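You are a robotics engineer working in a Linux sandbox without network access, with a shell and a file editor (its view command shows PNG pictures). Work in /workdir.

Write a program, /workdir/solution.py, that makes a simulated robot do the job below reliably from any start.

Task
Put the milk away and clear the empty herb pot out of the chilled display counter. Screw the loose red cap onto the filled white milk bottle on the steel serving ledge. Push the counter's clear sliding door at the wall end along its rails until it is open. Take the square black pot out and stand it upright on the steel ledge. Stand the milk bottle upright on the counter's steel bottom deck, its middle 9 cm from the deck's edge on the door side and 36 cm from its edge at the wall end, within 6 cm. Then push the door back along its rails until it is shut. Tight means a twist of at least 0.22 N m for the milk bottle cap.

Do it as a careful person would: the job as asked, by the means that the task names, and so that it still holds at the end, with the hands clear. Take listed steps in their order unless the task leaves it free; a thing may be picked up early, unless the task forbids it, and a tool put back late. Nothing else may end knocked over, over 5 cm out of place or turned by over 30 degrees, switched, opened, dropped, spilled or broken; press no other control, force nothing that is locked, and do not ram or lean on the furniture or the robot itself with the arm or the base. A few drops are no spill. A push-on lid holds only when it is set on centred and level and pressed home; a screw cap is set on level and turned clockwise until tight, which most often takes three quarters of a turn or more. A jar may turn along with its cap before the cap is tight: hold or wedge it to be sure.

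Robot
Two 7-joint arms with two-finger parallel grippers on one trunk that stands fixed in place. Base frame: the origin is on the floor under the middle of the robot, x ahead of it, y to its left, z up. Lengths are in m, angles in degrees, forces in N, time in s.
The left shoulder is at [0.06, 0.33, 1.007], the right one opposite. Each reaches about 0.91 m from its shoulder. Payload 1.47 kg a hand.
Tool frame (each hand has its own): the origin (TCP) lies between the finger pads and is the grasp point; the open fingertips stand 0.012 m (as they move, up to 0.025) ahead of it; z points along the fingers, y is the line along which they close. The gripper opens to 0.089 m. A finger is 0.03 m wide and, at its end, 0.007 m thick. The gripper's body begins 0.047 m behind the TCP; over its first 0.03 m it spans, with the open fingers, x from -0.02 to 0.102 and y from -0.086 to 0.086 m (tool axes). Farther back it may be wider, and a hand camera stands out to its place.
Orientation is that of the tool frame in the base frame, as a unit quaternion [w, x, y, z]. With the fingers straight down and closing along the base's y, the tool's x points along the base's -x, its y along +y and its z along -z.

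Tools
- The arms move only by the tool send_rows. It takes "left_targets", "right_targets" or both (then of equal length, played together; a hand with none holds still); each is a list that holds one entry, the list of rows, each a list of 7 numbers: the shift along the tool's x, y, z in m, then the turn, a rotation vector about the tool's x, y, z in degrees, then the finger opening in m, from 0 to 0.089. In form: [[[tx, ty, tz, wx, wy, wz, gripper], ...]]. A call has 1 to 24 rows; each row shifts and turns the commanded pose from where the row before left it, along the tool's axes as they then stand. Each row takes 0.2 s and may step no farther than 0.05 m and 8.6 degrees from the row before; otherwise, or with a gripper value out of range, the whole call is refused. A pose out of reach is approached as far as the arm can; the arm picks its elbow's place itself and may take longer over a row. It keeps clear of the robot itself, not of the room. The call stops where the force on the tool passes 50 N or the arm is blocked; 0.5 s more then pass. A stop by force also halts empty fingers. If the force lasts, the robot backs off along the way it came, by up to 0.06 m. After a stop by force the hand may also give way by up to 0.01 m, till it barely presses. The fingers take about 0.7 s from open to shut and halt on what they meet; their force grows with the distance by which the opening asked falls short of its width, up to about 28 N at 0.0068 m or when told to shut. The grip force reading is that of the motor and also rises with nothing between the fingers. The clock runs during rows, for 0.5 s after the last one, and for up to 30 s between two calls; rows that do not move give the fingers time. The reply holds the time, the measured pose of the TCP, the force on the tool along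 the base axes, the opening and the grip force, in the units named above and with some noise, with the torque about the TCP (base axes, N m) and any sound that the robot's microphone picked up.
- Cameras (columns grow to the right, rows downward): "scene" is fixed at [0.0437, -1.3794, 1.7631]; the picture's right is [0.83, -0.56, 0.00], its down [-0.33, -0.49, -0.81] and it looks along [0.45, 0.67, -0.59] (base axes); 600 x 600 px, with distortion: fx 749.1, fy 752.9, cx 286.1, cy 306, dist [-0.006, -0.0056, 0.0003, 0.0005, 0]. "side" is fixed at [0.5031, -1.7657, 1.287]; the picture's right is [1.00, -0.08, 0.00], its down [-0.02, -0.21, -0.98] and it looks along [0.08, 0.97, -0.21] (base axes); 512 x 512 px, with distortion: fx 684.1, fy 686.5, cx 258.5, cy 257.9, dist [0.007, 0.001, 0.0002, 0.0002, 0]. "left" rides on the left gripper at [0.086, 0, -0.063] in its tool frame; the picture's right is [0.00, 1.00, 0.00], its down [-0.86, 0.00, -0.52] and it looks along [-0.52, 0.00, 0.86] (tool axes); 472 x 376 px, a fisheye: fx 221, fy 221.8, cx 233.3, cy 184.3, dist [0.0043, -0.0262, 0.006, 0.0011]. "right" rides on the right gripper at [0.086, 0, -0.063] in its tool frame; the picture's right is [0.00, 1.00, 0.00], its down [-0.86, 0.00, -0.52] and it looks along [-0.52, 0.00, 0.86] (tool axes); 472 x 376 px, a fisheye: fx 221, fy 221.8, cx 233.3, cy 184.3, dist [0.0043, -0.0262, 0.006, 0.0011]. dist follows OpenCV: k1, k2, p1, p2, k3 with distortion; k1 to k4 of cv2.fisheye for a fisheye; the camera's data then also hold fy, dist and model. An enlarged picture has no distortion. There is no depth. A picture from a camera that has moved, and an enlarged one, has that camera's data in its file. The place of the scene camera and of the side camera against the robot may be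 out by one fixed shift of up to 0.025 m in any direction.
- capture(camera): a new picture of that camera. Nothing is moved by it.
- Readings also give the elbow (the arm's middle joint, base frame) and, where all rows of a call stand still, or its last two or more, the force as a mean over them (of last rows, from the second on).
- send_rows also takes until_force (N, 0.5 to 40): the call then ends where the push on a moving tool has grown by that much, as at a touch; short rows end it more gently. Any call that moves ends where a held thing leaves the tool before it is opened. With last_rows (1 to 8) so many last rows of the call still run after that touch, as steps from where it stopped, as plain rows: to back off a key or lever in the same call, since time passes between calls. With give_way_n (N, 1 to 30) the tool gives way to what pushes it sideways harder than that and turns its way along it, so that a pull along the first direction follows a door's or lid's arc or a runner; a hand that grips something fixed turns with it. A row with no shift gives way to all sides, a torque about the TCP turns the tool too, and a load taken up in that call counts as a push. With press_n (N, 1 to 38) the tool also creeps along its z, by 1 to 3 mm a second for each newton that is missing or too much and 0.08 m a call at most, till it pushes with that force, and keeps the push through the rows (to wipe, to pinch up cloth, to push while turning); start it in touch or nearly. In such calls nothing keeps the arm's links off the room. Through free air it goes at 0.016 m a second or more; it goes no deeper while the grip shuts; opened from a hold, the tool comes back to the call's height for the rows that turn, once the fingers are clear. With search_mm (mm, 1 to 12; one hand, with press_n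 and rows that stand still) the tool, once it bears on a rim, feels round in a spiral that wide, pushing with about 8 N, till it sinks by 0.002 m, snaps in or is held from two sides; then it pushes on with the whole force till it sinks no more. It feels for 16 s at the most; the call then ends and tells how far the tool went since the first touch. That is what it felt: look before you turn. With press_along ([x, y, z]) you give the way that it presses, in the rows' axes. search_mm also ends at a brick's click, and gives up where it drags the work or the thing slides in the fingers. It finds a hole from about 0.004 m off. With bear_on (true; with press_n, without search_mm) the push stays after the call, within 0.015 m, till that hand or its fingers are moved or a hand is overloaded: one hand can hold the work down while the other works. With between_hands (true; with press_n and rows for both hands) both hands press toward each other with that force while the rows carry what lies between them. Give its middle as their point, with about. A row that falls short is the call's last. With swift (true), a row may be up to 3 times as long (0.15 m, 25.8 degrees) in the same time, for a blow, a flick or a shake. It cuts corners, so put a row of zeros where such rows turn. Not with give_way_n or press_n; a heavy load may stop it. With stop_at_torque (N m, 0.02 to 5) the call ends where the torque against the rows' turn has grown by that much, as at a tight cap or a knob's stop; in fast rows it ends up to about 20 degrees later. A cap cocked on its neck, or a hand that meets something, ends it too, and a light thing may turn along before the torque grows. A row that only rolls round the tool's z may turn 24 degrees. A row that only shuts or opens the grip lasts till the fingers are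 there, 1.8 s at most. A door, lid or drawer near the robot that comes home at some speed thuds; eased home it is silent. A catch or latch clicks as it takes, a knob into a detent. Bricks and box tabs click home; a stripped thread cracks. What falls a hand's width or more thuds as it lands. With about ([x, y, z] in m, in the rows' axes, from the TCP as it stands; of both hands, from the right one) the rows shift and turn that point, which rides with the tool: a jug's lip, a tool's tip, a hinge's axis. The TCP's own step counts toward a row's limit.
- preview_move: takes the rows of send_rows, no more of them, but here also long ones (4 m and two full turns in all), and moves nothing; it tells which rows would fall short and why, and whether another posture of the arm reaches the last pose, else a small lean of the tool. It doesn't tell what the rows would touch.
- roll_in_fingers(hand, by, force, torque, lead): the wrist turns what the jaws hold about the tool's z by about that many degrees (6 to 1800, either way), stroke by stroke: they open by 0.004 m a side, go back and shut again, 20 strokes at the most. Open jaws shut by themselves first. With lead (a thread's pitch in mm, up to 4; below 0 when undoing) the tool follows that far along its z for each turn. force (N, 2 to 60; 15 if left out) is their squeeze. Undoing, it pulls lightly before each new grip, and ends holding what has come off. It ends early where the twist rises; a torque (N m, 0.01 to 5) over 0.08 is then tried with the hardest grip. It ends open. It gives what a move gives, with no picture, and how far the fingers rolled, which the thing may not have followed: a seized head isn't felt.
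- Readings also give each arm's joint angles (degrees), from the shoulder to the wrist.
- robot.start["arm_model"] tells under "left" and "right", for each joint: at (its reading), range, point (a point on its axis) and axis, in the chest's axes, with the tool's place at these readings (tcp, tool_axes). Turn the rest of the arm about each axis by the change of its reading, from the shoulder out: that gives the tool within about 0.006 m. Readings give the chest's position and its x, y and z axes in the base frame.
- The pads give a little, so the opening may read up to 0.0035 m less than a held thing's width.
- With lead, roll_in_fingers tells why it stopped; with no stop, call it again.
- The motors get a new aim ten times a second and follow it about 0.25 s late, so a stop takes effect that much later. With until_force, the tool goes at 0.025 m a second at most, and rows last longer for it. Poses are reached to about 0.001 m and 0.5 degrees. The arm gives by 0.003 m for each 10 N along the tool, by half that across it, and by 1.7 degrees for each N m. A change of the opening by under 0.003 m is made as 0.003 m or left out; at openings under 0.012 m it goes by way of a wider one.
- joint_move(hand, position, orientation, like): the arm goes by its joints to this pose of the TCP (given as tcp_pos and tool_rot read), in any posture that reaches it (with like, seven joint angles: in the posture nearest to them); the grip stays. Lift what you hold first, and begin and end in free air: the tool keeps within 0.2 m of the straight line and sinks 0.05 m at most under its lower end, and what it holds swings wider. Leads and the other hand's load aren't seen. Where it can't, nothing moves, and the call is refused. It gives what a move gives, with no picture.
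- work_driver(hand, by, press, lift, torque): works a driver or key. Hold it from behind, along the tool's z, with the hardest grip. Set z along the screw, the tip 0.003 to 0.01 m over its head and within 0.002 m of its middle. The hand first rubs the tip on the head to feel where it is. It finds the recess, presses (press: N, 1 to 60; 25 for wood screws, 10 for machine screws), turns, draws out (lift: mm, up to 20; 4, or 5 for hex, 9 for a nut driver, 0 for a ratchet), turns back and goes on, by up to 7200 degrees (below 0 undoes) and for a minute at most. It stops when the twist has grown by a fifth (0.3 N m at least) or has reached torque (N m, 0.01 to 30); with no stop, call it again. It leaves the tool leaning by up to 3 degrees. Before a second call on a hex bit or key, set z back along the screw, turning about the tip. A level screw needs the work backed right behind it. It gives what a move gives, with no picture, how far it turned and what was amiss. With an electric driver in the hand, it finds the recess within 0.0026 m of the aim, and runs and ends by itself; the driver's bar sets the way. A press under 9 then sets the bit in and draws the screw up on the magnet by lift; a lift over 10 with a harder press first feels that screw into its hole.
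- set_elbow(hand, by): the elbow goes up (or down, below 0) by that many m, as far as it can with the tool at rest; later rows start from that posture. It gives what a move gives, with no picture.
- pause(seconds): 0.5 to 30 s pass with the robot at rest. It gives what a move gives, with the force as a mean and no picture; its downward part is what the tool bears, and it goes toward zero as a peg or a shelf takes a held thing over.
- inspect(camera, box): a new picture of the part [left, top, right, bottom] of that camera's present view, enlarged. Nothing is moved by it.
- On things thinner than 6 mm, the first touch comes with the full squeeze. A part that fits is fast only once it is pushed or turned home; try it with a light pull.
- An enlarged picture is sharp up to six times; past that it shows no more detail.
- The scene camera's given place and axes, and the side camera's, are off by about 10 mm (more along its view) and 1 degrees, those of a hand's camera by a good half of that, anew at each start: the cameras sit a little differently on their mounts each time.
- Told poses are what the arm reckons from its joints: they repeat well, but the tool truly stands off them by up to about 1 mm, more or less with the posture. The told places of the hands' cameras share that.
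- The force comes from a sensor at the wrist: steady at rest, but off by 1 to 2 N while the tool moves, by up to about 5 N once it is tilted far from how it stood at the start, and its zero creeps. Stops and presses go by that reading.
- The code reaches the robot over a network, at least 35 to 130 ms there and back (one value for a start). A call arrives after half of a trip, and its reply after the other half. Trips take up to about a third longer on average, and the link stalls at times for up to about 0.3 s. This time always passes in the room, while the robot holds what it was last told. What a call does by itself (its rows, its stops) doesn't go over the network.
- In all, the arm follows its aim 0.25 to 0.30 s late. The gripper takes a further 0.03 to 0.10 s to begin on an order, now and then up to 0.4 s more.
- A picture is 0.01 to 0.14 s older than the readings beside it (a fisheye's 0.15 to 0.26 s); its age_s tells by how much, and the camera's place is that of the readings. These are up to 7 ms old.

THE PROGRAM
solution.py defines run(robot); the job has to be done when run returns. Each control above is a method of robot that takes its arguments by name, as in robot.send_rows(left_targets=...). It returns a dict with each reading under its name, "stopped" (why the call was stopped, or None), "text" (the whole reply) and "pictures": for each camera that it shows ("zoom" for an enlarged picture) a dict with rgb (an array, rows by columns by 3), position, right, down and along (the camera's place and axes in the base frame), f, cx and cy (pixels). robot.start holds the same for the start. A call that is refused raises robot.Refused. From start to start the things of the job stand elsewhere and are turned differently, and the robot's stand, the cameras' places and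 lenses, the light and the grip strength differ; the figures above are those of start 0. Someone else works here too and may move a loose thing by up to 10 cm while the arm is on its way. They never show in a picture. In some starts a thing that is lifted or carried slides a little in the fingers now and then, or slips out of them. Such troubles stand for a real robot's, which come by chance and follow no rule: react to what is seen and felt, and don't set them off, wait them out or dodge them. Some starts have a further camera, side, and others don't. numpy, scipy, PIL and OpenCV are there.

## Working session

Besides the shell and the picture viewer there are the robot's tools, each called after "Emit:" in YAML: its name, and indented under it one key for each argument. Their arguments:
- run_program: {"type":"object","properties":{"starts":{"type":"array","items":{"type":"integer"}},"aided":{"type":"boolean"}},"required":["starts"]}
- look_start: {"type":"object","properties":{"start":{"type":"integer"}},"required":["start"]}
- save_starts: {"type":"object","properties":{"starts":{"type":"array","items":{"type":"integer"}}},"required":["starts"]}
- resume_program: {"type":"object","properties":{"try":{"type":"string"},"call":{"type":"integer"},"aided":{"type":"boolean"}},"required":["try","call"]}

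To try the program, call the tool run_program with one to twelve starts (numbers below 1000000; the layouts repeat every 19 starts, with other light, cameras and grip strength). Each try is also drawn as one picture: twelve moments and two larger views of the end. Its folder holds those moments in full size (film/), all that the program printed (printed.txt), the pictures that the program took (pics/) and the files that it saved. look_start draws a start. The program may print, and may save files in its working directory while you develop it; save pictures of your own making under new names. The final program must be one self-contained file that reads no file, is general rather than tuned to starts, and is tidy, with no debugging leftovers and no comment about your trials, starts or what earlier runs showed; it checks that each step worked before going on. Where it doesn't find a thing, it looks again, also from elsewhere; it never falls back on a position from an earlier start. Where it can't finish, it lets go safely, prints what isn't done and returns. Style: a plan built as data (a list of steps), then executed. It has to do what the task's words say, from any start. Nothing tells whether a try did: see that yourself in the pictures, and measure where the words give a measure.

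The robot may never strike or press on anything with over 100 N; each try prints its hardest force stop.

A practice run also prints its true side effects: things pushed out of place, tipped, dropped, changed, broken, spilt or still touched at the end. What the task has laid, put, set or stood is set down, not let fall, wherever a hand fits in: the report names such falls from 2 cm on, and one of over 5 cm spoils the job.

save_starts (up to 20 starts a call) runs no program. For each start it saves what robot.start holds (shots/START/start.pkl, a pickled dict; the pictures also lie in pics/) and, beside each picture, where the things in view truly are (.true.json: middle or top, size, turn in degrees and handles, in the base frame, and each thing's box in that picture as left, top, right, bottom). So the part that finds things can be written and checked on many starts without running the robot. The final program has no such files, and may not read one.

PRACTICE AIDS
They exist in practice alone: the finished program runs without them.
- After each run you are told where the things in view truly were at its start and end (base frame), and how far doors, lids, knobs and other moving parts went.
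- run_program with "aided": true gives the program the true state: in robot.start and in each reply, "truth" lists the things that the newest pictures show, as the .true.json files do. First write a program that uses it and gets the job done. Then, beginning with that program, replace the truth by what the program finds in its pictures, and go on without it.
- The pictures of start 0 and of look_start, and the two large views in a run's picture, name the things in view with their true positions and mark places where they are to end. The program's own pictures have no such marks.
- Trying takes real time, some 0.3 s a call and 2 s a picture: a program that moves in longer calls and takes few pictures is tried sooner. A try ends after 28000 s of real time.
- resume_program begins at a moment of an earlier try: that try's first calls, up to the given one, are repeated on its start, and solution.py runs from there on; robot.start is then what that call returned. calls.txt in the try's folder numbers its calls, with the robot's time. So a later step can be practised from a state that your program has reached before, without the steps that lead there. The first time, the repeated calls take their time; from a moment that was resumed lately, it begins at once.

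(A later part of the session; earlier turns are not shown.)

```bash
cd /workdir; cat dev/src/c_find.py
```

```text
# --------------------------------------------------------------------------- finding things

def counter_score(views, images, poses, gap):
    """How well the ledge's bright outline and the shelves' green edges fit each pose."""
    along = np.linspace(-LEDGE_LENGTH + 0.02, -0.02, 60)
    across = np.linspace(0.015, LEDGE_DEPTH - 0.025, 12)
    rise = np.array([0.6, 0.0, 0.8]) * (gap + 0.004)

    def line(x, y, z):
        return np.stack(np.broadcast_arrays(x, y, z), -1)

    edges = [(line(0.0, along, LEDGE_TOP), np.array([gap, 0, 0]), 1.0),
             (line(across, 0.0, LEDGE_TOP), np.array([0, -gap, 0]), 0.5),
             (line(across, -LEDGE_LENGTH, LEDGE_TOP), np.array([0, gap, 0]), 0.2)]
    angle = np.radians(poses[:, 2:3])
    cos, sin = np.cos(angle), np.sin(angle)

    def look(view, image, local):
        x, y, z = local.T
        return view.sample(image, line(poses[:, :1] + cos * x - sin * y,
                                       poses[:, 1:2] + sin * x + cos * y, z))

    score = np.zeros(len(poses))
    for view, (bright, green) in zip(views, images):
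        for points, inward, weight in edges:
            (a, seen), (b, also) = (look(view, bright, points + s * inward) for s in (1, -1))
            score += weight * np.mean(np.tanh((a - b) / 0.5) * (seen & also), 1)
        for x, z in SHELF_EDGES:
            (a, seen), (b, _), (c, _) = (look(view, green, line(x, along, z) + s * rise)
                                         for s in (0, 1, -1))
            score += 1.5 * np.mean(np.tanh((a - (b + c) / 2) / 0.15) * seen, 1)
    return score / len(views)


def refine_counter(views, frame, gaps):
    """The best counter pose near the given one, and its score."""
    pose = np.array([*frame.origin[:2], frame.yaw])
    for gap in gaps:
        images = [(v.brightness(gap * 130), v.greenness(gap * 130)) for v in views]
        simplex = pose + np.vstack([np.zeros(3), np.diag([gap, gap, gap * 80])])
        best = minimize(lambda x: -counter_score(views, images, x[None], gap)[0], pose,
                        method="Nelder-Mead",
                        options={"initial_simplex": simplex, "xatol": 2e-3, "fatol": 1e-4})
        pose = best.x
    return Frame(*pose), -best.fun


def find_counter(views):
    """Search all places and turns in front of the robot for the counter."""
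    gap = 0.016
    images = [(v.brightness(2.0), v.greenness(2.0)) for v in views]
    middle = np.mean([v.p for v in views], 0)

    def poses(yaw, distance, slide):
        yaw, distance, slide = (a.ravel() for a in np.meshgrid(yaw, distance, slide))
        cos, sin = np.cos(np.radians(yaw)), np.sin(np.radians(yaw))
        return np.column_stack([middle[0] + cos * distance - sin * slide,
                                middle[1] + sin * distance + cos * slide, yaw])

    yaws, distances = np.arange(-90, 91, 2.0), np.arange(-0.15, 0.6, 0.01)
    rough = counter_score(views, images, poses(yaws, distances, LEDGE_LENGTH / 2), gap)
    rough = rough.reshape(len(distances), len(yaws))
    peaks = np.argwhere(rough == maximum_filter(rough, 7))
    found = []
    for i, j in sorted(peaks, key=lambda k: -rough[k[0], k[1]])[:3]:
        row = poses(yaws[j], distances[i], np.arange(-0.2, 1.4, 0.006))
        best = row[np.argmax(counter_score(views, images, row, gap))]
        found.append(refine_counter(views, Frame(*best), [0.012]))
    return max(found, key=lambda f: f[1])


def hoops(levels, squareness=2):
    """Vertices of level circles, or of rounded squares, given as (height, half width)."""
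    angle = np.radians(np.arange(0, 360, 7.5))
    ring = np.column_stack([np.cos(angle), np.sin(angle)])
    ring /= np.linalg.norm(ring, squareness, axis=1, keepdims=True)
    return np.vstack([np.column_stack([ring * half, np.full(len(ring), height)]) for height, half in levels])


def red_tone(view, blur):
    return view.redness(blur) / 0.25


def white_tone(view, blur):
    return view.brightness(blur) / 0.6


def black_tone(view, blur):
    return -white_tone(view, blur)


# A mark says that a tone is stronger at one (radius, height) of a standing thing than at
# another, at these angles round its axis; 0 is the side away from the camera.
Mark = namedtuple("Mark", "tone angles stronger weaker")
NEAR, FAR, SIDES = (120, 150, 180, 210, 240), (-60, -30, 0, 30, 60), (-90, 90)

# A part stands out by its tone; count is the number of places at which its outline is tried.
Part = namedtuple("Part", "tone vertices count")

# The first part is the one that a standing thing is measured by; share: how much of it has to show.
Kind = namedtuple("Kind", "name height share parts marks")

COLLAR = [(COLLAR_HEIGHT - 0.0006, COLLAR_RADIUS), (COLLAR_HEIGHT + 0.0006, COLLAR_RADIUS)]
CAP_LEVELS = [(0.0, CAP_RADIUS), (CAP_HEIGHT - 0.001, CAP_RADIUS), (CAP_HEIGHT, CAP_RADIUS - 0.001)]
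SCREWED_CAP_LEVELS = [(height + TIGHT_CAP_FOOT, radius) for height, radius in CAP_LEVELS]
BOTTLE_BODY = Part(white_tone, hoops([(height, BOTTLE_RADIUS) for height in (0.0, 0.06, 0.11, 0.16)]
                                     + [(0.174, 0.035), (0.188, 0.027), (0.205, 0.019)]), 70)

CAP = Kind("cap", CAP_HEIGHT, 0.48, [Part(red_tone, hoops(CAP_LEVELS), 48)],
           [Mark(red_tone, NEAR, (0.016, 0.008), (0.030, 0.0)),
            Mark(red_tone, FAR, (0.014, 0.016), (0.030, 0.016)),
            Mark(red_tone, SIDES, (0.016, 0.012), (0.028, 0.012))])
OPEN_BOTTLE = Kind("bottle", BOTTLE_HEIGHT, 0.33, [Part(red_tone, hoops(COLLAR), 30), BOTTLE_BODY],
                   [Mark(red_tone, NEAR, (0.020, 0.215), (0.024, 0.205)),
                    Mark(red_tone, NEAR, (0.020, 0.215), (0.016, 0.228)),
                    Mark(white_tone, NEAR, (0.029, 0.185), (0.004, 0.230))])
CAPPED_BOTTLE = Kind("bottle", BOTTLE_HEIGHT, 0.6, [Part(red_tone, hoops(COLLAR + SCREWED_CAP_LEVELS), 40), BOTTLE_BODY],
                     [Mark(red_tone, NEAR, (0.018, 0.224), (0.026, 0.2)),
                      Mark(red_tone, FAR, (0.014, 0.229), (0.028, 0.24)),
                      Mark(red_tone, SIDES, (0.016, 0.226), (0.028, 0.226)),
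                      Mark(white_tone, NEAR, (0.029, 0.185), (0.016, 0.226))])
POT = Kind("pot", POT_HEIGHT, 0.5,
           [Part(black_tone, hoops([(0.0, POT_HALF_FOOT), (POT_HEIGHT, POT_HALF_TOP)], 5), 60),
            Part(black_tone, hoops([(POT_HEIGHT, POT_HALF_TOP - POT_WALL)], 5), 36)],
           [Mark(black_tone, (side,), (0.024, height), (0.048, height)) for side in SIDES for height in (0.03, 0.12)]
           + [Mark(black_tone, (160, 180, 200), (0.022, 0.005), (0.048, 0.0)),
              Mark(black_tone, (-20, 0, 20), (0.02, 0.145), (0.05, 0.155))])


class Thing(namedtuple("Thing", "kind foot R")):
    """A thing as last seen: the middle of its foot, and its axes."""

    def points(self, vertices=None):
        return (self.kind.parts[0].vertices if vertices is None else vertices) @ self.R.T + self.foot

    def turned(self, R, pivot):
        return Thing(self.kind, pivot + R @ (self.foot - pivot), R @ self.R)

    def shifted(self, by):
        return self._replace(foot=self.foot + by)

    @property
    def axis(self):
        return self.R[:, 2]

    @property
    def yaw(self):
        return heading_of(self.R[:, 0])

    @property
    def tilt(self):
        return math.degrees(math.acos(np.clip(self.axis[2], -1, 1)))

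    @property
    def middle(self):
        return self.foot + self.axis * self.kind.height / 2

    @property
    def place(self):
        """The point under its middle, as low as its lowest part."""
        return at_height(self.middle, min(self.points(part.vertices)[:, 2].min() for part in self.kind.parts))


def resting(kind, place, R=np.eye(3)):
    thing = Thing(kind, np.zeros(3), R)
    return thing.shifted(place - thing.place)


def lying(heading):
    """The axes of a thing that lies with its top toward the heading."""
    return spin(heading) @ turn([0.0, math.pi / 2, 0.0])


def alike(a, b, distance, angle):
    """Whether two sightings of a thing agree in place, in lean and, for the standing pot, in turn."""
    turned = abs(wrapped(a.yaw - b.yaw, 90)) if a.kind is POT and a.tilt < 45 else 0.0
    return (np.linalg.norm(a.middle - b.middle) < distance and turned < angle
            and a.axis @ b.axis > math.cos(math.radians(angle)))


def gripped(thing, tool):
    """The thing as the closing fingers leave it: midway between them, and the pot with its faces on theirs."""
    closing = tool.R[:, 1]
    askew = wrapped(heading_of(closing) - thing.yaw, 90)
    if thing.kind is POT and thing.tilt < 45 and abs(askew) < 25:
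        thing = thing.turned(spin(askew), thing.foot)
    return thing.shifted(closing * ((tool.p - thing.middle) @ closing))


def peaks(score, size):
    return [tuple(index) for index in np.argwhere((score == maximum_filter(score, size)) & (score > 0.25))]


def spot(view, kind, places):
    """The places, of a grid, where the marks of the standing thing show well: (score, thing)."""
    images = {tone: tone(view, 0.7) for tone in {mark.tone for mark in kind.marks}}
    away = np.arctan2(places[..., 1] - view.p[1], places[..., 0] - view.p[0])
    contrasts = []
    for mark in kind.marks:
        angle = away[..., None] + np.radians(mark.angles)
        outward = np.stack([np.cos(angle), np.sin(angle), 0 * angle], -1)
        (strong, seen), (weak, also) = (view.sample(images[mark.tone], places[:, :, None] + r * outward + h * UP)
                                        for r, h in (mark.stronger, mark.weaker))
        contrasts.append((np.tanh(strong - weak) * (seen & also)).mean(-1))
    score = cv2.GaussianBlur(np.min(contrasts, 0) + 0.5 * np.mean(contrasts, 0), (0, 0), 0.7)
    LOG("spot", kind.name, np.round(sorted((score[index] for index in peaks(score, 15)), reverse=True)[:4], 2))
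    return [(score[index], resting(kind, places[index])) for index in peaks(score, 15)]


def spot_lying(view, kind, places):
    """The places, of a grid, where the sides and ends of the lying thing show well: (score, thing)."""
    places, headings = places[::2, ::2], range(0, 360, 12)
    parts = [(part.tone(view, 0.7), part.vertices[:, 0].max(), part.vertices[:, 2].min(), part.vertices[:, 2].max())
             for part in kind.parts if np.ptp(part.vertices[:, 2])]
    scores = []
    for heading in headings:
        thing = resting(kind, np.zeros(3), lying(heading))
        aside = unit(np.cross(thing.axis, places + thing.middle - view.p))
        contrasts = []
        for image, radius, low, high in parts:
            sides = [(low + share * (high - low), side * 0.7 * radius * aside, side * (radius + 0.01) * aside)
                     for share in (0.2, 0.7) for side in (1, -1)]
            ends = [(end, -side * 0.005 * thing.axis, side * (0.6 * radius + 0.004) * thing.axis)
                    for end, side in ((low, -1), (high, 1))]
            for height, *offsets in sides + ends:
                (strong, seen), (weak, also) = (view.sample(image, places + thing.foot + height * thing.axis + offset)
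                                                for offset in offsets)
                contrasts.append(np.tanh(strong - weak) * (seen & also))
        scores.append(np.mean(contrasts, 0) + 0.3 * np.min(contrasts, 0))
    score, best = np.max(scores, 0), np.argmax(scores, 0)
    LOG("spot lying", kind.name, np.round(sorted((score[index] for index in peaks(score, 9)), reverse=True)[:4], 2))
    return [(score[index], resting(kind, places[index], lying(headings[best[index]]))) for index in peaks(score, 9)]


Edges = namedtuple("Edges", "pixels normals scale")
OUTLINE_POINTS = 90
SHAPE_SHOWS = 0.5


def outline(view, points, count):
    """Places evenly spaced round the outline of the points, and the ways out of it in the picture."""
    pixels = view.project(points)
    hull = cv2.convexHull(pixels.astype(np.float32), returnPoints=False)[:, 0]
    following = np.roll(hull, -1)
    sides = pixels[following] - pixels[hull]
    lengths = np.linalg.norm(sides, axis=1)
    ends = np.cumsum(lengths)
    walk = (np.arange(count) + 0.5) * ends[-1] / count
    k = np.searchsorted(ends, walk)
    share = ((ends[k] - walk) / lengths[k])[:, None]
    normals = unit(sides[k] @ [[0, -1], [1, 0]])
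    normals *= np.sign(np.sum(normals * (pixels[hull[k]] - pixels.mean(0)), 1))[:, None]
    return share * points[hull[k]] + (1 - share) * points[following[k]], normals


def trace(view, image, points, reach):
    """Edges in the picture that lie within reach of the outline of these points."""
    scale = view.scale(points.mean(0))
    places, normals = outline(view, points, OUTLINE_POINTS)
    base, span = view.project(places), max(reach / scale, 3) + 2
    across = steps(-span, span, 0.25)
    values = values_at(image, base[:, None] + across[:, None] * normals[:, None])
    drop = values[:, :-16] - values[:, 16:]
    best = np.argmax(drop * (1 - 0.3 * np.abs(across[8:-8]) / span), 1)
    rows = np.arange(OUTLINE_POINTS)
    slope = np.maximum(-np.diff(values[rows[:, None], best[:, None] + np.arange(17)]), 0) + 1e-9
    offset = across[best] + slope @ (np.arange(16) * 0.25 + 0.125) / slope.sum(1)
    pixels = base + offset[:, None] * normals
    keep = (drop[rows, best] > 0.3) & view.shows(pixels)
    return Edges(pixels[keep], normals[keep], scale)


def misfit(view, points, edges):
    """How far, in millimetres, each edge lies outside the outline of these points."""
    support = (view.project(points) @ edges.normals.T).max(0)
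    return (np.sum(edges.pixels * edges.normals, 1) - support) * edges.scale * 1000


def softened(errors, scale):
    """The errors, with those far beyond the scale counting for little."""
    return np.sign(errors) * scale * np.sqrt(np.log1p((errors / scale) ** 2))


def measure_red(view, guess, reach, height_doubt=0.002):
    """Fit a cap or collar to its red outline; gives the thing, its edges and the share that fits."""
    image, points, x = red_tone(view, 1.0), guess.points(), np.zeros(3)
    doubt = np.array([reach, reach, height_doubt])
    for span in (reach, reach / 2, reach / 4, 0.003, 0.002):
        edges = trace(view, image, points + x, span)
        if len(edges.pixels) < 12:
            return guess, edges, 0.0
        x = least_squares(lambda y: np.append(softened(misfit(view, points + y, edges), span * 200), 1.5 * y / doubt),
                          x, x_scale=0.01, max_nfev=15).x
    good = np.abs(misfit(view, points + x, edges)) < max(0.8, 1500 * edges.scale)
    return guess.shifted(x), Edges(edges.pixels[good], edges.normals[good], edges.scale), good.sum() / OUTLINE_POINTS


def tones(view, kind):
    return [part.tone(view, 1.0) for part in kind.parts]


def shape_scores(view, images, thing, shifts=np.zeros((1, 3)), gap=0.0012):
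    """For each shift of the thing, how well the outlines of its parts show."""
    contrasts = []
    for part, image in zip(thing.kind.parts, images):
        points = thing.points(part.vertices)
        if np.ptp(part.vertices[:, 2]) or (view.p - points[0]) @ thing.axis > 0:
            places, normals = outline(view, points, part.count)
            pixels = view.project(places + shifts[:, None])
            step = normals * max(1.0, gap / view.scale(points.mean(0)))
            contrast = values_at(image, pixels - step) - values_at(image, pixels + step)
            contrasts.append(np.tanh(contrast / 0.4) * view.shows(pixels))
    return np.hstack(contrasts).mean(1)


def measure_resting(view, guess, reach):
    """Fit the standing pot, or a thing that lies on its side, to its outlines; gives it and its score."""
    def moved(x, y, angle):
        return guess.turned(spin(angle), guess.middle).shifted([x / 1000, y / 1000, 0.0])

    images, span = tones(view, guess.kind), steps(-reach, reach, 0.002)
    shifts = np.array([(x, y, 0.0) for x in span for y in span])
    angles = steps(-18, 18, 6) if guess.tilt > 45 and guess.kind is not CAP else steps(-42, 42, 6)
    scores = np.array([shape_scores(view, images, moved(0, 0, angle), shifts, 0.0024) for angle in angles])
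    best_angle, best_shift = np.unravel_index(scores.argmax(), scores.shape)
    start = np.append(shifts[best_shift, :2] * 1000, angles[best_angle])
    simplex = start + np.vstack([np.zeros(3), np.diag([1.5, 1.5, 3.0])])
    found = minimize(lambda x: -shape_scores(view, images, moved(*x))[0], start, method="Nelder-Mead",
                     options={"initial_simplex": simplex, "xatol": 0.2, "fatol": 2e-3})
    return moved(*found.x), -found.fun


def top_marks(view, thing):
    """Pairs of points, in its own frame, across the level and the upright edges that a held thing's top shows."""
    camera = (view.p - thing.foot) @ thing.R
    if thing.kind is not POT:
        toward = unit(camera * [1, 1, 0])
        aside, z = np.meshgrid(steps(-0.03, 0.03, 0.001), TIGHT_CAP_FOOT + steps(-0.018, 0.018, 0.001))
        bulge = np.sqrt(np.maximum(CAP_RADIUS ** 2 - aside ** 2, 0))
        surface = np.stack([aside, bulge, z], -1) @ [np.cross(UP, toward), toward, UP]
    elif camera[2] > POT_HEIGHT + 0.02:
        x, y = np.meshgrid(*[steps(-0.038, 0.038, 0.001)] * 2)
        surface = np.stack([x, y, 0 * x + POT_HEIGHT], -1)
    else:
        return []
    image, marks = thing.kind.parts[0].tone(view, 1.5), []
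    for grid in (surface, surface.swapaxes(0, 1)):
        pairs = np.array([[grid[2:], grid[:-2]], [grid[:-2], grid[2:]]])
        (strong, weak), seen = view.sample(image, thing.points(pairs))
        contrast = (strong - weak) * seen.all(0)
        marks.append(pairs[:, (contrast > 0.3) & (contrast == maximum_filter(contrast, (1, 3, 1)))])
    return [pairs for pairs in marks if pairs.shape[1] > 12]


def slid(view, before, marks, tool):
    """Follow the marks of a held thing; gives how it lies where it has slid or swung in the fingers, else None."""
    def scores(thing, pairs):
        (strong, weak), seen = view.sample(image, thing.points(pairs)[:, None] - drops[:, None, None] * UP)
        return (np.tanh((strong - weak) / 0.4) * seen.all(0)).mean(1)

    image = before.kind.parts[0].tone(view, 1.5)
    angles, drops = steps(-50, 50, 2), steps(-0.009, 0.045, 0.001)
    swung = [before.turned(turn(math.radians(angle) * tool.R[:, 1]), tool.p) for angle in angles]
    table = np.mean([[scores(thing, pairs) for thing in swung] for pairs in marks], 0) - np.abs(angles)[:, None] / 250
    swing, drop = np.unravel_index(table.argmax(), table.shape)
    unmoved = table[np.abs(angles) < 7][:, np.abs(drops) < 0.0055].max()
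    LOG("marks", [m.shape[1] for m in marks], "%.2f/%.2f d%.0f a%.0f" % (table.max(), unmoved, drops[drop] * 1000, angles[swing]))
    if table.max() > max(0.25, unmoved + 0.06):
        return swung[swing].shifted(-drops[drop] * UP)
    return before if unmoved < 0.22 else None


def right_way_round(view, cap):
    """The cap, turned end over end if the end that faces the camera is not what it should be."""
    shows_top = (view.p - cap.middle) @ cap.axis > 0
    image = np.log(view.colours()[0] + 12)
    rim, inside = ([view.sample(image, cap.points(hoops([(CAP_HEIGHT * shows_top, radius)])))[0] for radius in radii]
                   for radii in (steps(0.019, 0.0205, 0.0005), steps(0.015, 0.018, 0.0005)))
    hollowness = np.median(np.max(rim, 0) - np.min(inside, 0))
    LOG("hollow", round(hollowness, 2))
    return cap.turned(turn(math.pi * cap.R[:, 1]), cap.middle) if (hollowness > 0.2) == shows_top else cap


def calibrate(sightings, mounts):
    """The cameras' mounts that make the sightings (view, thing, edges) agree, and the things as last seen."""
    places, numbered, latest = [], [], {}
    for view, thing, edges in sightings:
        name = thing.kind.name
        if name not in latest or np.linalg.norm(places[latest[name]].foot - thing.foot) > 0.035:
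            latest[name] = len(places)
            places.append(thing)
        numbered.append((view, latest[name], edges))
    likely = np.tile(np.repeat([0.006, 0.012], 3), 2)

    def placed(x, number):
        return places[number].shifted([*x[12 + 2 * number:14 + 2 * number], 0.0])

    def errors(x):
        return [misfit(view.mounted(x[:6] if view.hand == "left" else x[6:12]), placed(x, number).points(), edges)
                for view, number, edges in numbered]

    def residuals(x):
        return np.concatenate([e / math.sqrt(len(e) / 4) for e in errors(x)] + [0.4 * x[:12] / likely])

    x = np.concatenate([mounts["left"], mounts["right"], np.zeros(2 * len(places))])
    while all(sum(view.hand == hand for view, _, _ in numbered) >= 3 for hand in HANDS):
        x = least_squares(residuals, x, x_scale=0.01).x
        spread = [np.sqrt(np.mean(e * e)) for e in errors(x)]
        LOG("calibration", np.round(spread, 2))
        if max(spread) < 1.2:
            return {"left": x[:6], "right": x[6:12]}, {name: placed(x, number) for name, number in latest.items()}
        del numbered[np.argmax(spread)]
    raise Trouble("the pictures of the cap and the bottle do not agree")
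```

```bash
cd /workdir; cat dev/src/d_arm.py dev/src/e_room.py dev/src/f_plan.py dev/src/g_body.py
```

```text
# --------------------------------------------------------------------------- arms

class Arm:
    """One arm's kinematics, for many postures (rows of joint angles in radians) at once."""

    USEFUL = np.radians([[-160, -95, -160, 34, -168, -88, -168], [160, 95, 160, 163, 168, 122, 168]])

    def __init__(self, model, chest):
        self.rest = np.radians(model["at"])
        limits = np.radians(model["range"]).T
        self.low, self.high = np.maximum(limits[0], self.USEFUL[0]), np.minimum(limits[1], self.USEFUL[1])
        self.points = np.array(model["point"]) @ chest.R.T + chest.p
        self.axes = unit(np.array(model["axis"]) @ chest.R.T)
        self.cross = np.cross(np.eye(3), self.axes[:, None])
        self.tool = Pose(chest.R @ model["tcp"] + chest.p,
                         chest.R @ Rotation.from_matrix(np.array(model["tool_axes"]).T).as_matrix())
        self.shoulder = self.points[0]

    def forward(self, postures):
        """Tool poses, and the joints' points and axes."""
        count = len(postures)
        R, t = np.tile(np.eye(3), (count, 1, 1)), np.zeros((count, 3))
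        points, axes = np.empty((2, count, 7, 3))
        for i, K in enumerate(self.cross):
            points[:, i], axes[:, i] = R @ self.points[i] + t, R @ self.axes[i]
            angle = (postures[:, i] - self.rest[i])[:, None, None]
            R = R @ (np.eye(3) + np.sin(angle) * K + (1 - np.cos(angle)) * (K @ K))
            t = points[:, i] - R @ self.points[i]
        return Pose(R @ self.tool.p + t, R @ self.tool.R), points, axes

    def solve(self, targets, postures, rounds=8, pull=0.0):
        """Postures near the given ones that reach the targets, and which of them do."""
        middle = (self.low + self.high) / 2
        for i in range(rounds + 1):
            tool, points, axes = self.forward(postures)
            error = np.hstack([targets.p - tool.p,
                               0.3 * turn_vector(targets.R @ tool.R.transpose(0, 2, 1))])
            reached = np.linalg.norm(error, axis=1) < 1e-3
            if i == rounds or (reached.all() and not pull):
                return postures, reached
            J = np.concatenate([np.cross(axes, tool.p[:, None] - points), 0.3 * axes], 2).transpose(0, 2, 1)
            drift = pull * (i < rounds - 6) * ((middle - postures) / (self.high - middle)) ** 5
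            error = error - (J @ drift[..., None])[..., 0]
            step = drift + (J.transpose(0, 2, 1) @ np.linalg.solve(
                J @ J.transpose(0, 2, 1) + 2e-4 * np.eye(6), error[..., None]))[..., 0]
            step /= np.maximum(1, np.abs(step).max(1, keepdims=True) / 0.4)
            postures = np.clip(postures + step, self.low, self.high)


# --------------------------------------------------------------------------- keeping clear

# A box with rounded edges; with two of its half sizes zero it is a rod.
Solid = namedtuple("Solid", "centre R half radius")


def block(x, y, z):
    low, high = np.array([x, y, z], float).T
    return Solid((low + high) / 2, np.eye(3), (high - low) / 2, 0.0)


def rod(a, b, radius):
    a, b = np.asarray(a, float), np.asarray(b, float)
    axes = np.linalg.svd([b - a])[2].T
    return Solid((a + b) / 2, axes, np.array([np.linalg.norm(b - a) / 2, 0.0, 0.0]), radius)


def slanted(centre, half, radius=0.0):
    """A solid whose sizes count out of the door, along it and up it."""
    return Solid(centre, np.column_stack([DOOR_OUT, [0, 1, 0], DOOR_UP]), np.array(half), radius)


def gaps(points, solids):
    """Each point's distance from the nearest solid."""
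    nearest = np.full(points.shape[:-1], np.inf)
    for centre, R, half, radius in solids:
        outside = np.maximum(np.abs((points - centre) @ R) - half, 0)
        nearest = np.minimum(nearest, np.sqrt(np.einsum("...i,...i", outside, outside)) - radius)
    return nearest


WHOLE_LENGTH = (-LEDGE_LENGTH, 0.0)
LEDGE = block((0.0, RAIL_BACK), WHOLE_LENGTH, (0.0, LEDGE_TOP))
RAIL = block((LEDGE_DEPTH, RAIL_BACK), WHOLE_LENGTH, (0.0, RAIL_TOP))
DECK = block((0.0, 1.0), WHOLE_LENGTH, (0.0, DECK_TOP))
FITTINGS = [
    block((0.32, 1.0), WHOLE_LENGTH, (0.926, 1.0)),                         # lower shelf and trays
    block((0.385, 1.0), WHOLE_LENGTH, (0.915, 1.25)),                       # lamp and upper shelf
    block((0.33, 1.0), (-LEDGE_LENGTH, 0.03), (1.19, 1.32)),                # glass top
    block((0.55, 1.0), WHOLE_LENGTH, (0.0, 0.9)),                           # goods at the back
    rod((0.52, -0.115, 0.6), (0.52, -0.115, 0.75), 0.055),                  # steel tin
    rod((0.189, -0.023, 0.699), (0.522, -0.023, 1.2), 0.006),               # post
    slanted(DOOR_MIDDLE * [1, 0, 1] - 0.2 * DOOR_OUT, (0.22, 0.004, 0.3)),  # end pane
    slanted(DOOR_MIDDLE + 0.0156 * DOOR_OUT - [0, 0.627, 0], (0.003, DOOR_HALF_WIDTH, 0.3)),  # other door
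    slanted(HANDLE_SHUT - [0, 1.16, 0], (0.02, 0.0, 0.05), 0.01),           # its handle
    block((-0.06, 1.0), (0.135, 0.7), (0.0, 0.78)),                         # side table
    block((-0.03, 1.0), (0.22, 0.7), (0.0, 1.1)),                           # what stands on it
    block((-2.0, 1.0), (0.58, 1.0), (0.0, 2.5)),                            # wall
]
PLATFORM = block((-0.4, 0.19), (-0.5, 0.5), (0.0, 0.745))


def thing_solids(thing):
    if thing.kind is POT:
        half = np.array([POT_HALF_TOP, POT_HALF_TOP, POT_HEIGHT / 2]) - POT_CORNER
        return [Solid(thing.middle, thing.R, half, POT_CORNER)]
    if thing.kind is CAP:
        return [rod(thing.middle - 0.008 * UP, thing.middle, CAP_RADIUS + 0.002)]
    return [rod(thing.foot + 0.02 * thing.axis, thing.foot + height * thing.axis, radius)
            for height, radius in ((0.158, BOTTLE_RADIUS), (0.22, 0.023))]


def fingertips(opening):
    """How far the fingertips stand ahead of the TCP."""
    return math.sqrt(0.055 ** 2 - (opening / 2 - 0.009) ** 2) - 0.030


def hand_rods(opening):
    """The last link, the gripper and its camera as rods in the tool's axes."""
    y, tip = opening / 2, fingertips(opening)
    rods = [((0, 0, -0.16), (0, 0, -0.26), 0.048), ((0, -0.02, -0.12), (0, 0.02, -0.12), 0.039),
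            ((0, -0.036, -0.077), (0, 0.036, -0.077), 0.027),
            ((-0.046, 0, -0.098), (-0.046, 0, -0.118), 0.021),
            ((0.04, 0, -0.13), (0.08, 0, -0.1), 0.013), ((0.094, -0.004, -0.09), (0.094, 0.004, -0.09), 0.022)]
    for side in (1, -1):
        knuckle = (0, side * (y + 0.027), tip - 0.066)
        rods += [((0, side * (y + 0.014), tip - 0.046), knuckle, 0.015),
                 (knuckle, (0, side * 0.055, -0.092), 0.016)]
        rods += [((x, side * (y + 0.0035), tip - 0.004), (x, side * (y + 0.008), tip - 0.036), 0.0055)
                 for x in (-0.011, 0.0, 0.011)]
    return rods


def arm_rods(points, axes):
    """The upper arm, elbow, forearm and wrist as rods, for each posture."""
    forearm = axes[:, 4] * np.sum((points[:, 4] - points[:, 3]) * axes[:, 4], 1, keepdims=True)
    return [((points[:, 0] + points[:, 2]) / 2, points[:, 2], 0.085),
            (points[:, 3] - 0.04 * axes[:, 3], points[:, 3] + 0.04 * axes[:, 3], 0.08),
            (points[:, 4] - forearm, points[:, 4], 0.065),
            (points[:, 4] - 0.025 * axes[:, 5], points[:, 4] + 0.025 * axes[:, 5], 0.06)]


def beads(rods):
    """Centres and radii of balls that fill the rods."""
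    centres, radii = [], []
    for a, b, radius in rods:
        a, b = np.asarray(a, float), np.asarray(b, float)
        for share in np.linspace(0, 1, 2 + int(np.linalg.norm(b - a, axis=-1).max() / (1.6 * radius))):
            centres.append(a + share * (b - a))
            radii.append(radius)
    return np.stack(centres, -2), np.array(radii)


def clearance(arm, postures, opening, solids, guided=False):
    """For each posture, how far the arm and its hand stay from the solids.

    In a guided move the hand, and most of all its fingers, keep their line better than
    the arm's links do, so their distances count for more.
    """
    tool, points, axes = arm.forward(postures)
    (hand, small), (links, large) = beads(hand_rods(opening)), beads(arm_rods(points, axes))
    centres = np.concatenate([hand @ tool.R.transpose(0, 2, 1) + tool.p[:, None], links], 1)
    radii = np.concatenate([small, large])
    worth = np.select([radii < 0.01, radii < 0.05], [3.0, 1.6], 1.0) if guided else 1.0
    return ((gaps(centres, solids) - radii) * worth).min(1)


def arm_solids(arm, posture, opening, margin=0.0):
    tool, points, axes = arm.forward(posture[None])
    return ([rod(a[0], b[0], radius + margin) for a, b, radius in arm_rods(points, axes)]
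            + [rod(tool.R[0] @ a + tool.p[0], tool.R[0] @ b + tool.p[0], radius + margin)
               for a, b, radius in hand_rods(opening) if radius > 0.01]
            + [rod(arm.shoulder - 0.1 * UP, arm.shoulder, 0.09)])


class Room:
    """Where the counter, its door and the loose things were last found."""

    def __init__(self, counter):
        self.counter, self.door, self.things, self.fallen = counter, 0.0, {}, set()

    def handle(self, door):
        return self.counter.to_base(HANDLE_SHUT - [0, door, 0])

    def on_ledge(self, thing):
        return self.counter.to_local(thing.middle)[0] < RAIL_BACK

    def under(self, thing):
        """The place on the ledge or the deck that lies under a thing."""
        return at_height(thing.middle, LEDGE_TOP if self.on_ledge(thing) else DECK_TOP)

    def floors(self, kind):
        """Grids of the places where a thing of this kind may rest."""
        areas = [((-0.01, LEDGE_DEPTH + 0.01), (-LEDGE_LENGTH, 0.0), LEDGE_TOP)]
        if self.door > DOOR_TRAVEL / 2:
            areas.append(((RAIL_BACK + 0.02, 0.53), (-0.62, -0.02), DECK_TOP))
        if kind is CAP and "cap" in self.fallen:
            x, y, z = self.counter.to_local(self.things["bottle"].foot)
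            areas.append(((x - 0.01, x + 0.01), (y - 0.01, y + 0.01), z + SEATED_CAP_FOOT))
        return [self.counter.to_base(np.stack(np.broadcast_arrays(
            steps(*x, 0.0025), steps(*y, 0.0025)[:, None], z), -1)) for x, y, z in areas]

    def lookouts(self, kind):
        """Where to aim a camera in search of a thing: (place, heading), the likeliest first."""
        ledge = [((LEDGE_MIDDLE, y, LEDGE_TOP), heading)
                 for y, heading in ((-0.45, 0), (-0.2, 0), (-0.75, 0), (-0.45, 60), (-0.45, -60), (-1.0, -30))]
        deck = [((0.33, y, DECK_TOP), heading) for y, heading in ((-0.27, 0), (-0.15, 25), (-0.4, -25))]
        places = ledge if self.door < DOOR_TRAVEL / 2 else deck + ledge if kind is POT else ledge + deck
        last = [(self.things[kind.name].place, heading) for heading in (0, 50, -50)] if kind.name in self.things else []
        return last[:1] + [(self.counter.to_base(place), heading) for place, heading in places] + last[1:]

    def solids(self, without=()):
        """All that stands in the room, but for the things and parts named."""
        slide = np.array([0.0, self.door, 0.0])
        parts = {"ledge": [LEDGE], "rail": [RAIL], "deck": [DECK], "fittings": FITTINGS,
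                 "door": [slanted(DOOR_MIDDLE - slide, (0.003, DOOR_HALF_WIDTH, 0.3))],
                 "handle": [slanted(HANDLE_SHUT - slide - 0.016 * DOOR_OUT, (0.016, 0.0, 0.05), 0.006)]}
        if "bottle" not in self.things:
            parts["bottle"] = [block((0.0, LEDGE_DEPTH), WHOLE_LENGTH, (0.0, LEDGE_TOP + BOTTLE_HEIGHT + 0.01))]
        found = [s._replace(centre=self.counter.to_base(s.centre), R=self.counter.R @ s.R)
                 for name, solids in parts.items() if name not in without for s in solids]
        return found + [s for name, thing in self.things.items() if name not in without
                        for s in thing_solids(thing)]


# --------------------------------------------------------------------------- planning motions

# keys: tool poses that are joined by straight lines. start: the posture at the first key, or
# None where the arm comes there through free air. note: what the caller wants back with it.
Route = namedtuple("Route", "hand keys opening cost start note", defaults=(0.0, None, None))
Choice = namedtuple("Choice", "route trail clearance cost")

AMPLE, FREE_AIR, LEAST = 0.035, 0.022, 0.008
COMFORT = np.radians([45, 15, 45, 15, 15, 15, 15])
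JOINT_WEIGHTS = np.array([1.0, 1.0, 0.8, 0.8, 0.5, 0.5, 0.2])
SEEDS = np.radians([[20, 20, 0, 100, 0, -20, 0], [60, 40, -50, 110, -40, -40, 30],
                    [-10, 40, 50, 110, 40, -40, -30], [60, -20, -30, 100, 0, 80, -140],
                    [60, -20, -30, 100, 0, 80, 140], [60, 40, -50, 110, 130, 50, -120]])


def rehearse(arm, posture, routes, solids):
    """Try routes of one opening and one number of keys on the model; gives those that work."""
    opening = routes[0].opening
    p = np.array([[key.p for key in route.keys] for route in routes])
    R = np.array([[key.R for key in route.keys] for route in routes])
    if routes[0].start is None:
        seeds = np.vstack([posture, SEEDS])
        which = np.repeat(np.arange(len(routes)), len(seeds))
        now, keep = arm.solve(Pose(p[which, 0], R[which, 0]), np.tile(seeds, (len(routes), 1)), 24, 0.15)
        least = clearance(arm, now, opening, solids)
        keep &= least >= FREE_AIR
    else:
        which, now = np.arange(len(routes)), np.array([route.start for route in routes])
        least, keep = np.full(len(routes), AMPLE), np.full(len(routes), True)
    trail = now[:, None]
    for k in range(p.shape[1] - 1):
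        shift, swing = p[:, k + 1] - p[:, k], turn_vector(R[:, k].transpose(0, 2, 1) @ R[:, k + 1])
        count = 1 + int(np.linalg.norm([shift / 0.03, swing / 0.2], axis=2).max())
        for share in np.arange(1, count + 1) / count:
            which, trail, least = which[keep], trail[keep], least[keep]
            if not len(which):
                return []
            now, reached = arm.solve(Pose(p[which, k] + share * shift[which],
                                          R[which, k] @ turn(share * swing[which])), trail[:, -1], 4)
            least = np.minimum(least, clearance(arm, now, opening, solids, guided=True))
            keep = reached & (least >= LEAST) & (np.abs(now - trail[:, -1]).max(1) < 0.45)
            trail = np.concatenate([trail, now[:, None]], 1)
    spare = (np.minimum(trail - arm.low, arm.high - trail) / COMFORT).min((1, 2))
    cost = (np.array([route.cost for route in routes])[which]
            + 4 * np.maximum(0, 1 - least / AMPLE) ** 2 + np.maximum(0, 1 - spare) ** 2)
    if routes[0].start is None:
        cost += 0.2 * np.linalg.norm((trail[:, 0] - posture) * JOINT_WEIGHTS, axis=1)
    return [Choice(routes[which[i]], trail[i], least[i], cost[i]) for i in np.flatnonzero(keep)]


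def way_through_air(arm, start, goal, opening, solids, margin):
    """Postures that lead from start to goal by straight moves of the joints, or None."""
    ends = clearance(arm, np.array([start, goal]), opening, solids)

    def free(a, b):
        stops = np.linspace(a, b, 3 + int(np.abs((b - a) * JOINT_WEIGHTS).sum() / 0.04))
        wanted = np.minimum.reduce([end - 0.004 + margin * np.linalg.norm((stops - posture) * JOINT_WEIGHTS, axis=1)
                                    for end, posture in zip(ends, (start, goal))])
        return np.all(clearance(arm, stops, opening, solids) >= np.minimum(wanted, margin))

    if free(start, goal):
        return [goal]
    random = np.random.default_rng(0)
    nodes = start + random.uniform(-0.1, 1.1, (600, 1)) * (goal - start)
    nodes += random.normal(size=nodes.shape) * random.uniform(0.1, 0.6, (600, 1))
    nodes = np.clip(nodes, arm.low + 0.1, arm.high - 0.1)
    nodes = np.vstack([start, goal, nodes[clearance(arm, nodes, opening, solids) > margin + 0.01][:80]])
    lengths = np.linalg.norm((nodes[:, None] - nodes) * JOINT_WEIGHTS, axis=2) + 0.1
    tried = set()
    for _ in range(500):
        before = dijkstra(lengths, indices=0, return_predecessors=True)[1]
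        if before[1] < 0:
            break
        path = [1]
        while path[0]:
            path.insert(0, before[path[0]])
        for a, b in zip(path, path[1:]):
            if (a, b) not in tried and not free(nodes[a], nodes[b]):
                lengths[a, b] = lengths[b, a] = 0
                break
            tried.add((a, b))
        else:
            return list(nodes[path[1:]])
    return None
# --------------------------------------------------------------------------- the robot

class Body:
    """The robot's controls and its latest readings."""

    def __init__(self, robot):
        self.robot, self.readings = robot, dict(robot.start)
        chest = Pose(np.array(robot.start["chest position"]), np.array(robot.start["chest axes"]).T)
        self.arms = {hand: Arm(robot.start["arm_model"][hand], chest) for hand in HANDS}
        self.openings = {hand: WIDE_OPEN for hand in HANDS}
        self.mounts = {hand: np.zeros(6) for hand in HANDS}
        self.first_views = {hand: View(robot.start["pictures"][hand], hand) for hand in HANDS}
        self.lenses = {}
        for hand, view in self.first_views.items():
            tool = self.pose(hand)
            self.lenses[hand] = Pose((view.p - tool.p) @ tool.R, tool.R.T @ view.R)

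    def call(self, control, **arguments):
        reply = getattr(self.robot, control)(**arguments)
        self.readings.update(reply)
        TRACE(self, control, arguments, reply)
        return reply

    def pose(self, hand):
        w, x, y, z = self.readings[hand + "_tool_rot"]
        return Pose(np.array(self.readings[hand + "_tcp_pos"]), Rotation.from_quat([x, y, z, w]).as_matrix())

    def posture(self, hand):
        return np.radians(self.readings[hand + "_joint angles"])

    def width(self, hand):
        return self.readings[hand + "_width"]

    def force(self, hand):
        return np.array(self.readings[hand + "_ft_force"])

    def torque(self, hand):
        return np.array(self.readings[hand + "_ft_torque"])

    def send(self, hand, moves, **options):
        """Play moves (shift and turn) as rows; gives why they were stopped, or None."""
        rows = [[*map(float, move), float(self.openings[hand])] for move in moves]
        for calls_left in range(math.ceil(len(rows) / 24), 0, -1):
            count = math.ceil(len(rows) / calls_left)
            stopped = self.call("send_rows", **{hand + "_targets": [rows[:count]]}, **options)["stopped"]
            if stopped:
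                return stopped
            rows = rows[count:]
        return None

    def follow(self, hand, poses, **options):
        poses = [self.pose(hand)] + poses
        return self.send(hand, [[*(b.p - a.p) @ a.R, *np.degrees(turn_vector(a.R.T @ b.R))]
                                for a, b in zip(poses, poses[1:])], **options)

    def glide(self, hand, keys, pace=0.035):
        """Move through the poses in straight lines, easing in and out at each."""
        for key in keys:
            distance, angle = apart(self.pose(hand), key)
            if distance < 0.0005 and angle < 0.3:
                continue
            count = 2 + int(math.pi / 2 * max(distance / pace, angle / 8))
            shares = (1 - np.cos(np.linspace(0, np.pi, count + 1)[1:])) / 2
            stopped = self.follow(hand, between(self.pose(hand), key, shares))
            if stopped:
                return stopped
        return None

    def creep(self, hand, key, force, pace=0.005):
        """Move slowly to the pose; gives whether a touch ended the move."""
        distance, angle = apart(self.pose(hand), key)
        count = 1 + int(max(distance / pace, angle / 3))
        return bool(self.follow(hand, between(self.pose(hand), key, np.arange(1, count + 1) / count),
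                                until_force=force))

    def grip(self, hand, opening):
        """Drive the fingers to an opening; gives the opening that they reach."""
        self.openings[hand] = opening
        self.send(hand, np.zeros((3, 6)))
        return self.width(hand)

    def hop(self, hand, posture):
        """Go by the joints to the posture; gives whether the arm came near it."""
        tool = self.arms[hand].forward(posture[None])[0]
        x, y, z, w = Rotation.from_matrix(tool.R[0]).as_quat().tolist()
        try:
            reply = self.call("joint_move", hand=hand, position=tool.p[0].tolist(), orientation=[w, x, y, z],
                              like=np.degrees(posture).tolist())
        except self.robot.Refused as refusal:
            LOG("refused", refusal)
            return False
        if reply["stopped"]:
            raise Trouble(f"the {hand} arm met something on its way")
        return np.abs(self.posture(hand) - posture).max() < 0.5

    def picture(self, hand):
        return View(self.call("capture", camera=hand)["pictures"][hand], hand).mounted(self.mounts[hand])

    def view_at(self, hand, tool):
        """The hand's camera as it would stand with the tool at this pose."""
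        lens, view = self.lenses[hand], copy.copy(self.first_views[hand])
        view.told = Pose(tool.p + tool.R @ lens.p, tool.R @ lens.R)
        return view.mounted(self.mounts[hand])

    def zoom(self, hand, points):
        """An enlarged picture of the points, or None where the camera does not face them."""
        view = self.view_at(hand, self.pose(hand))
        pixels = view.project(points)
        if view.shows(pixels).mean() < 0.6:
            return None
        low, high = pixels.min(0), pixels.max(0)
        size = int(np.clip((high - low).max() * 1.2 + 36, 80, view.size.min()))
        left, top = np.clip((low + high - size) / 2, 0, view.size - size).astype(int).tolist()
        reply = self.call("inspect", camera=hand, box=[left, top, left + size, top + size])
        return View(reply["pictures"]["zoom"], hand).mounted(self.mounts[hand])
```

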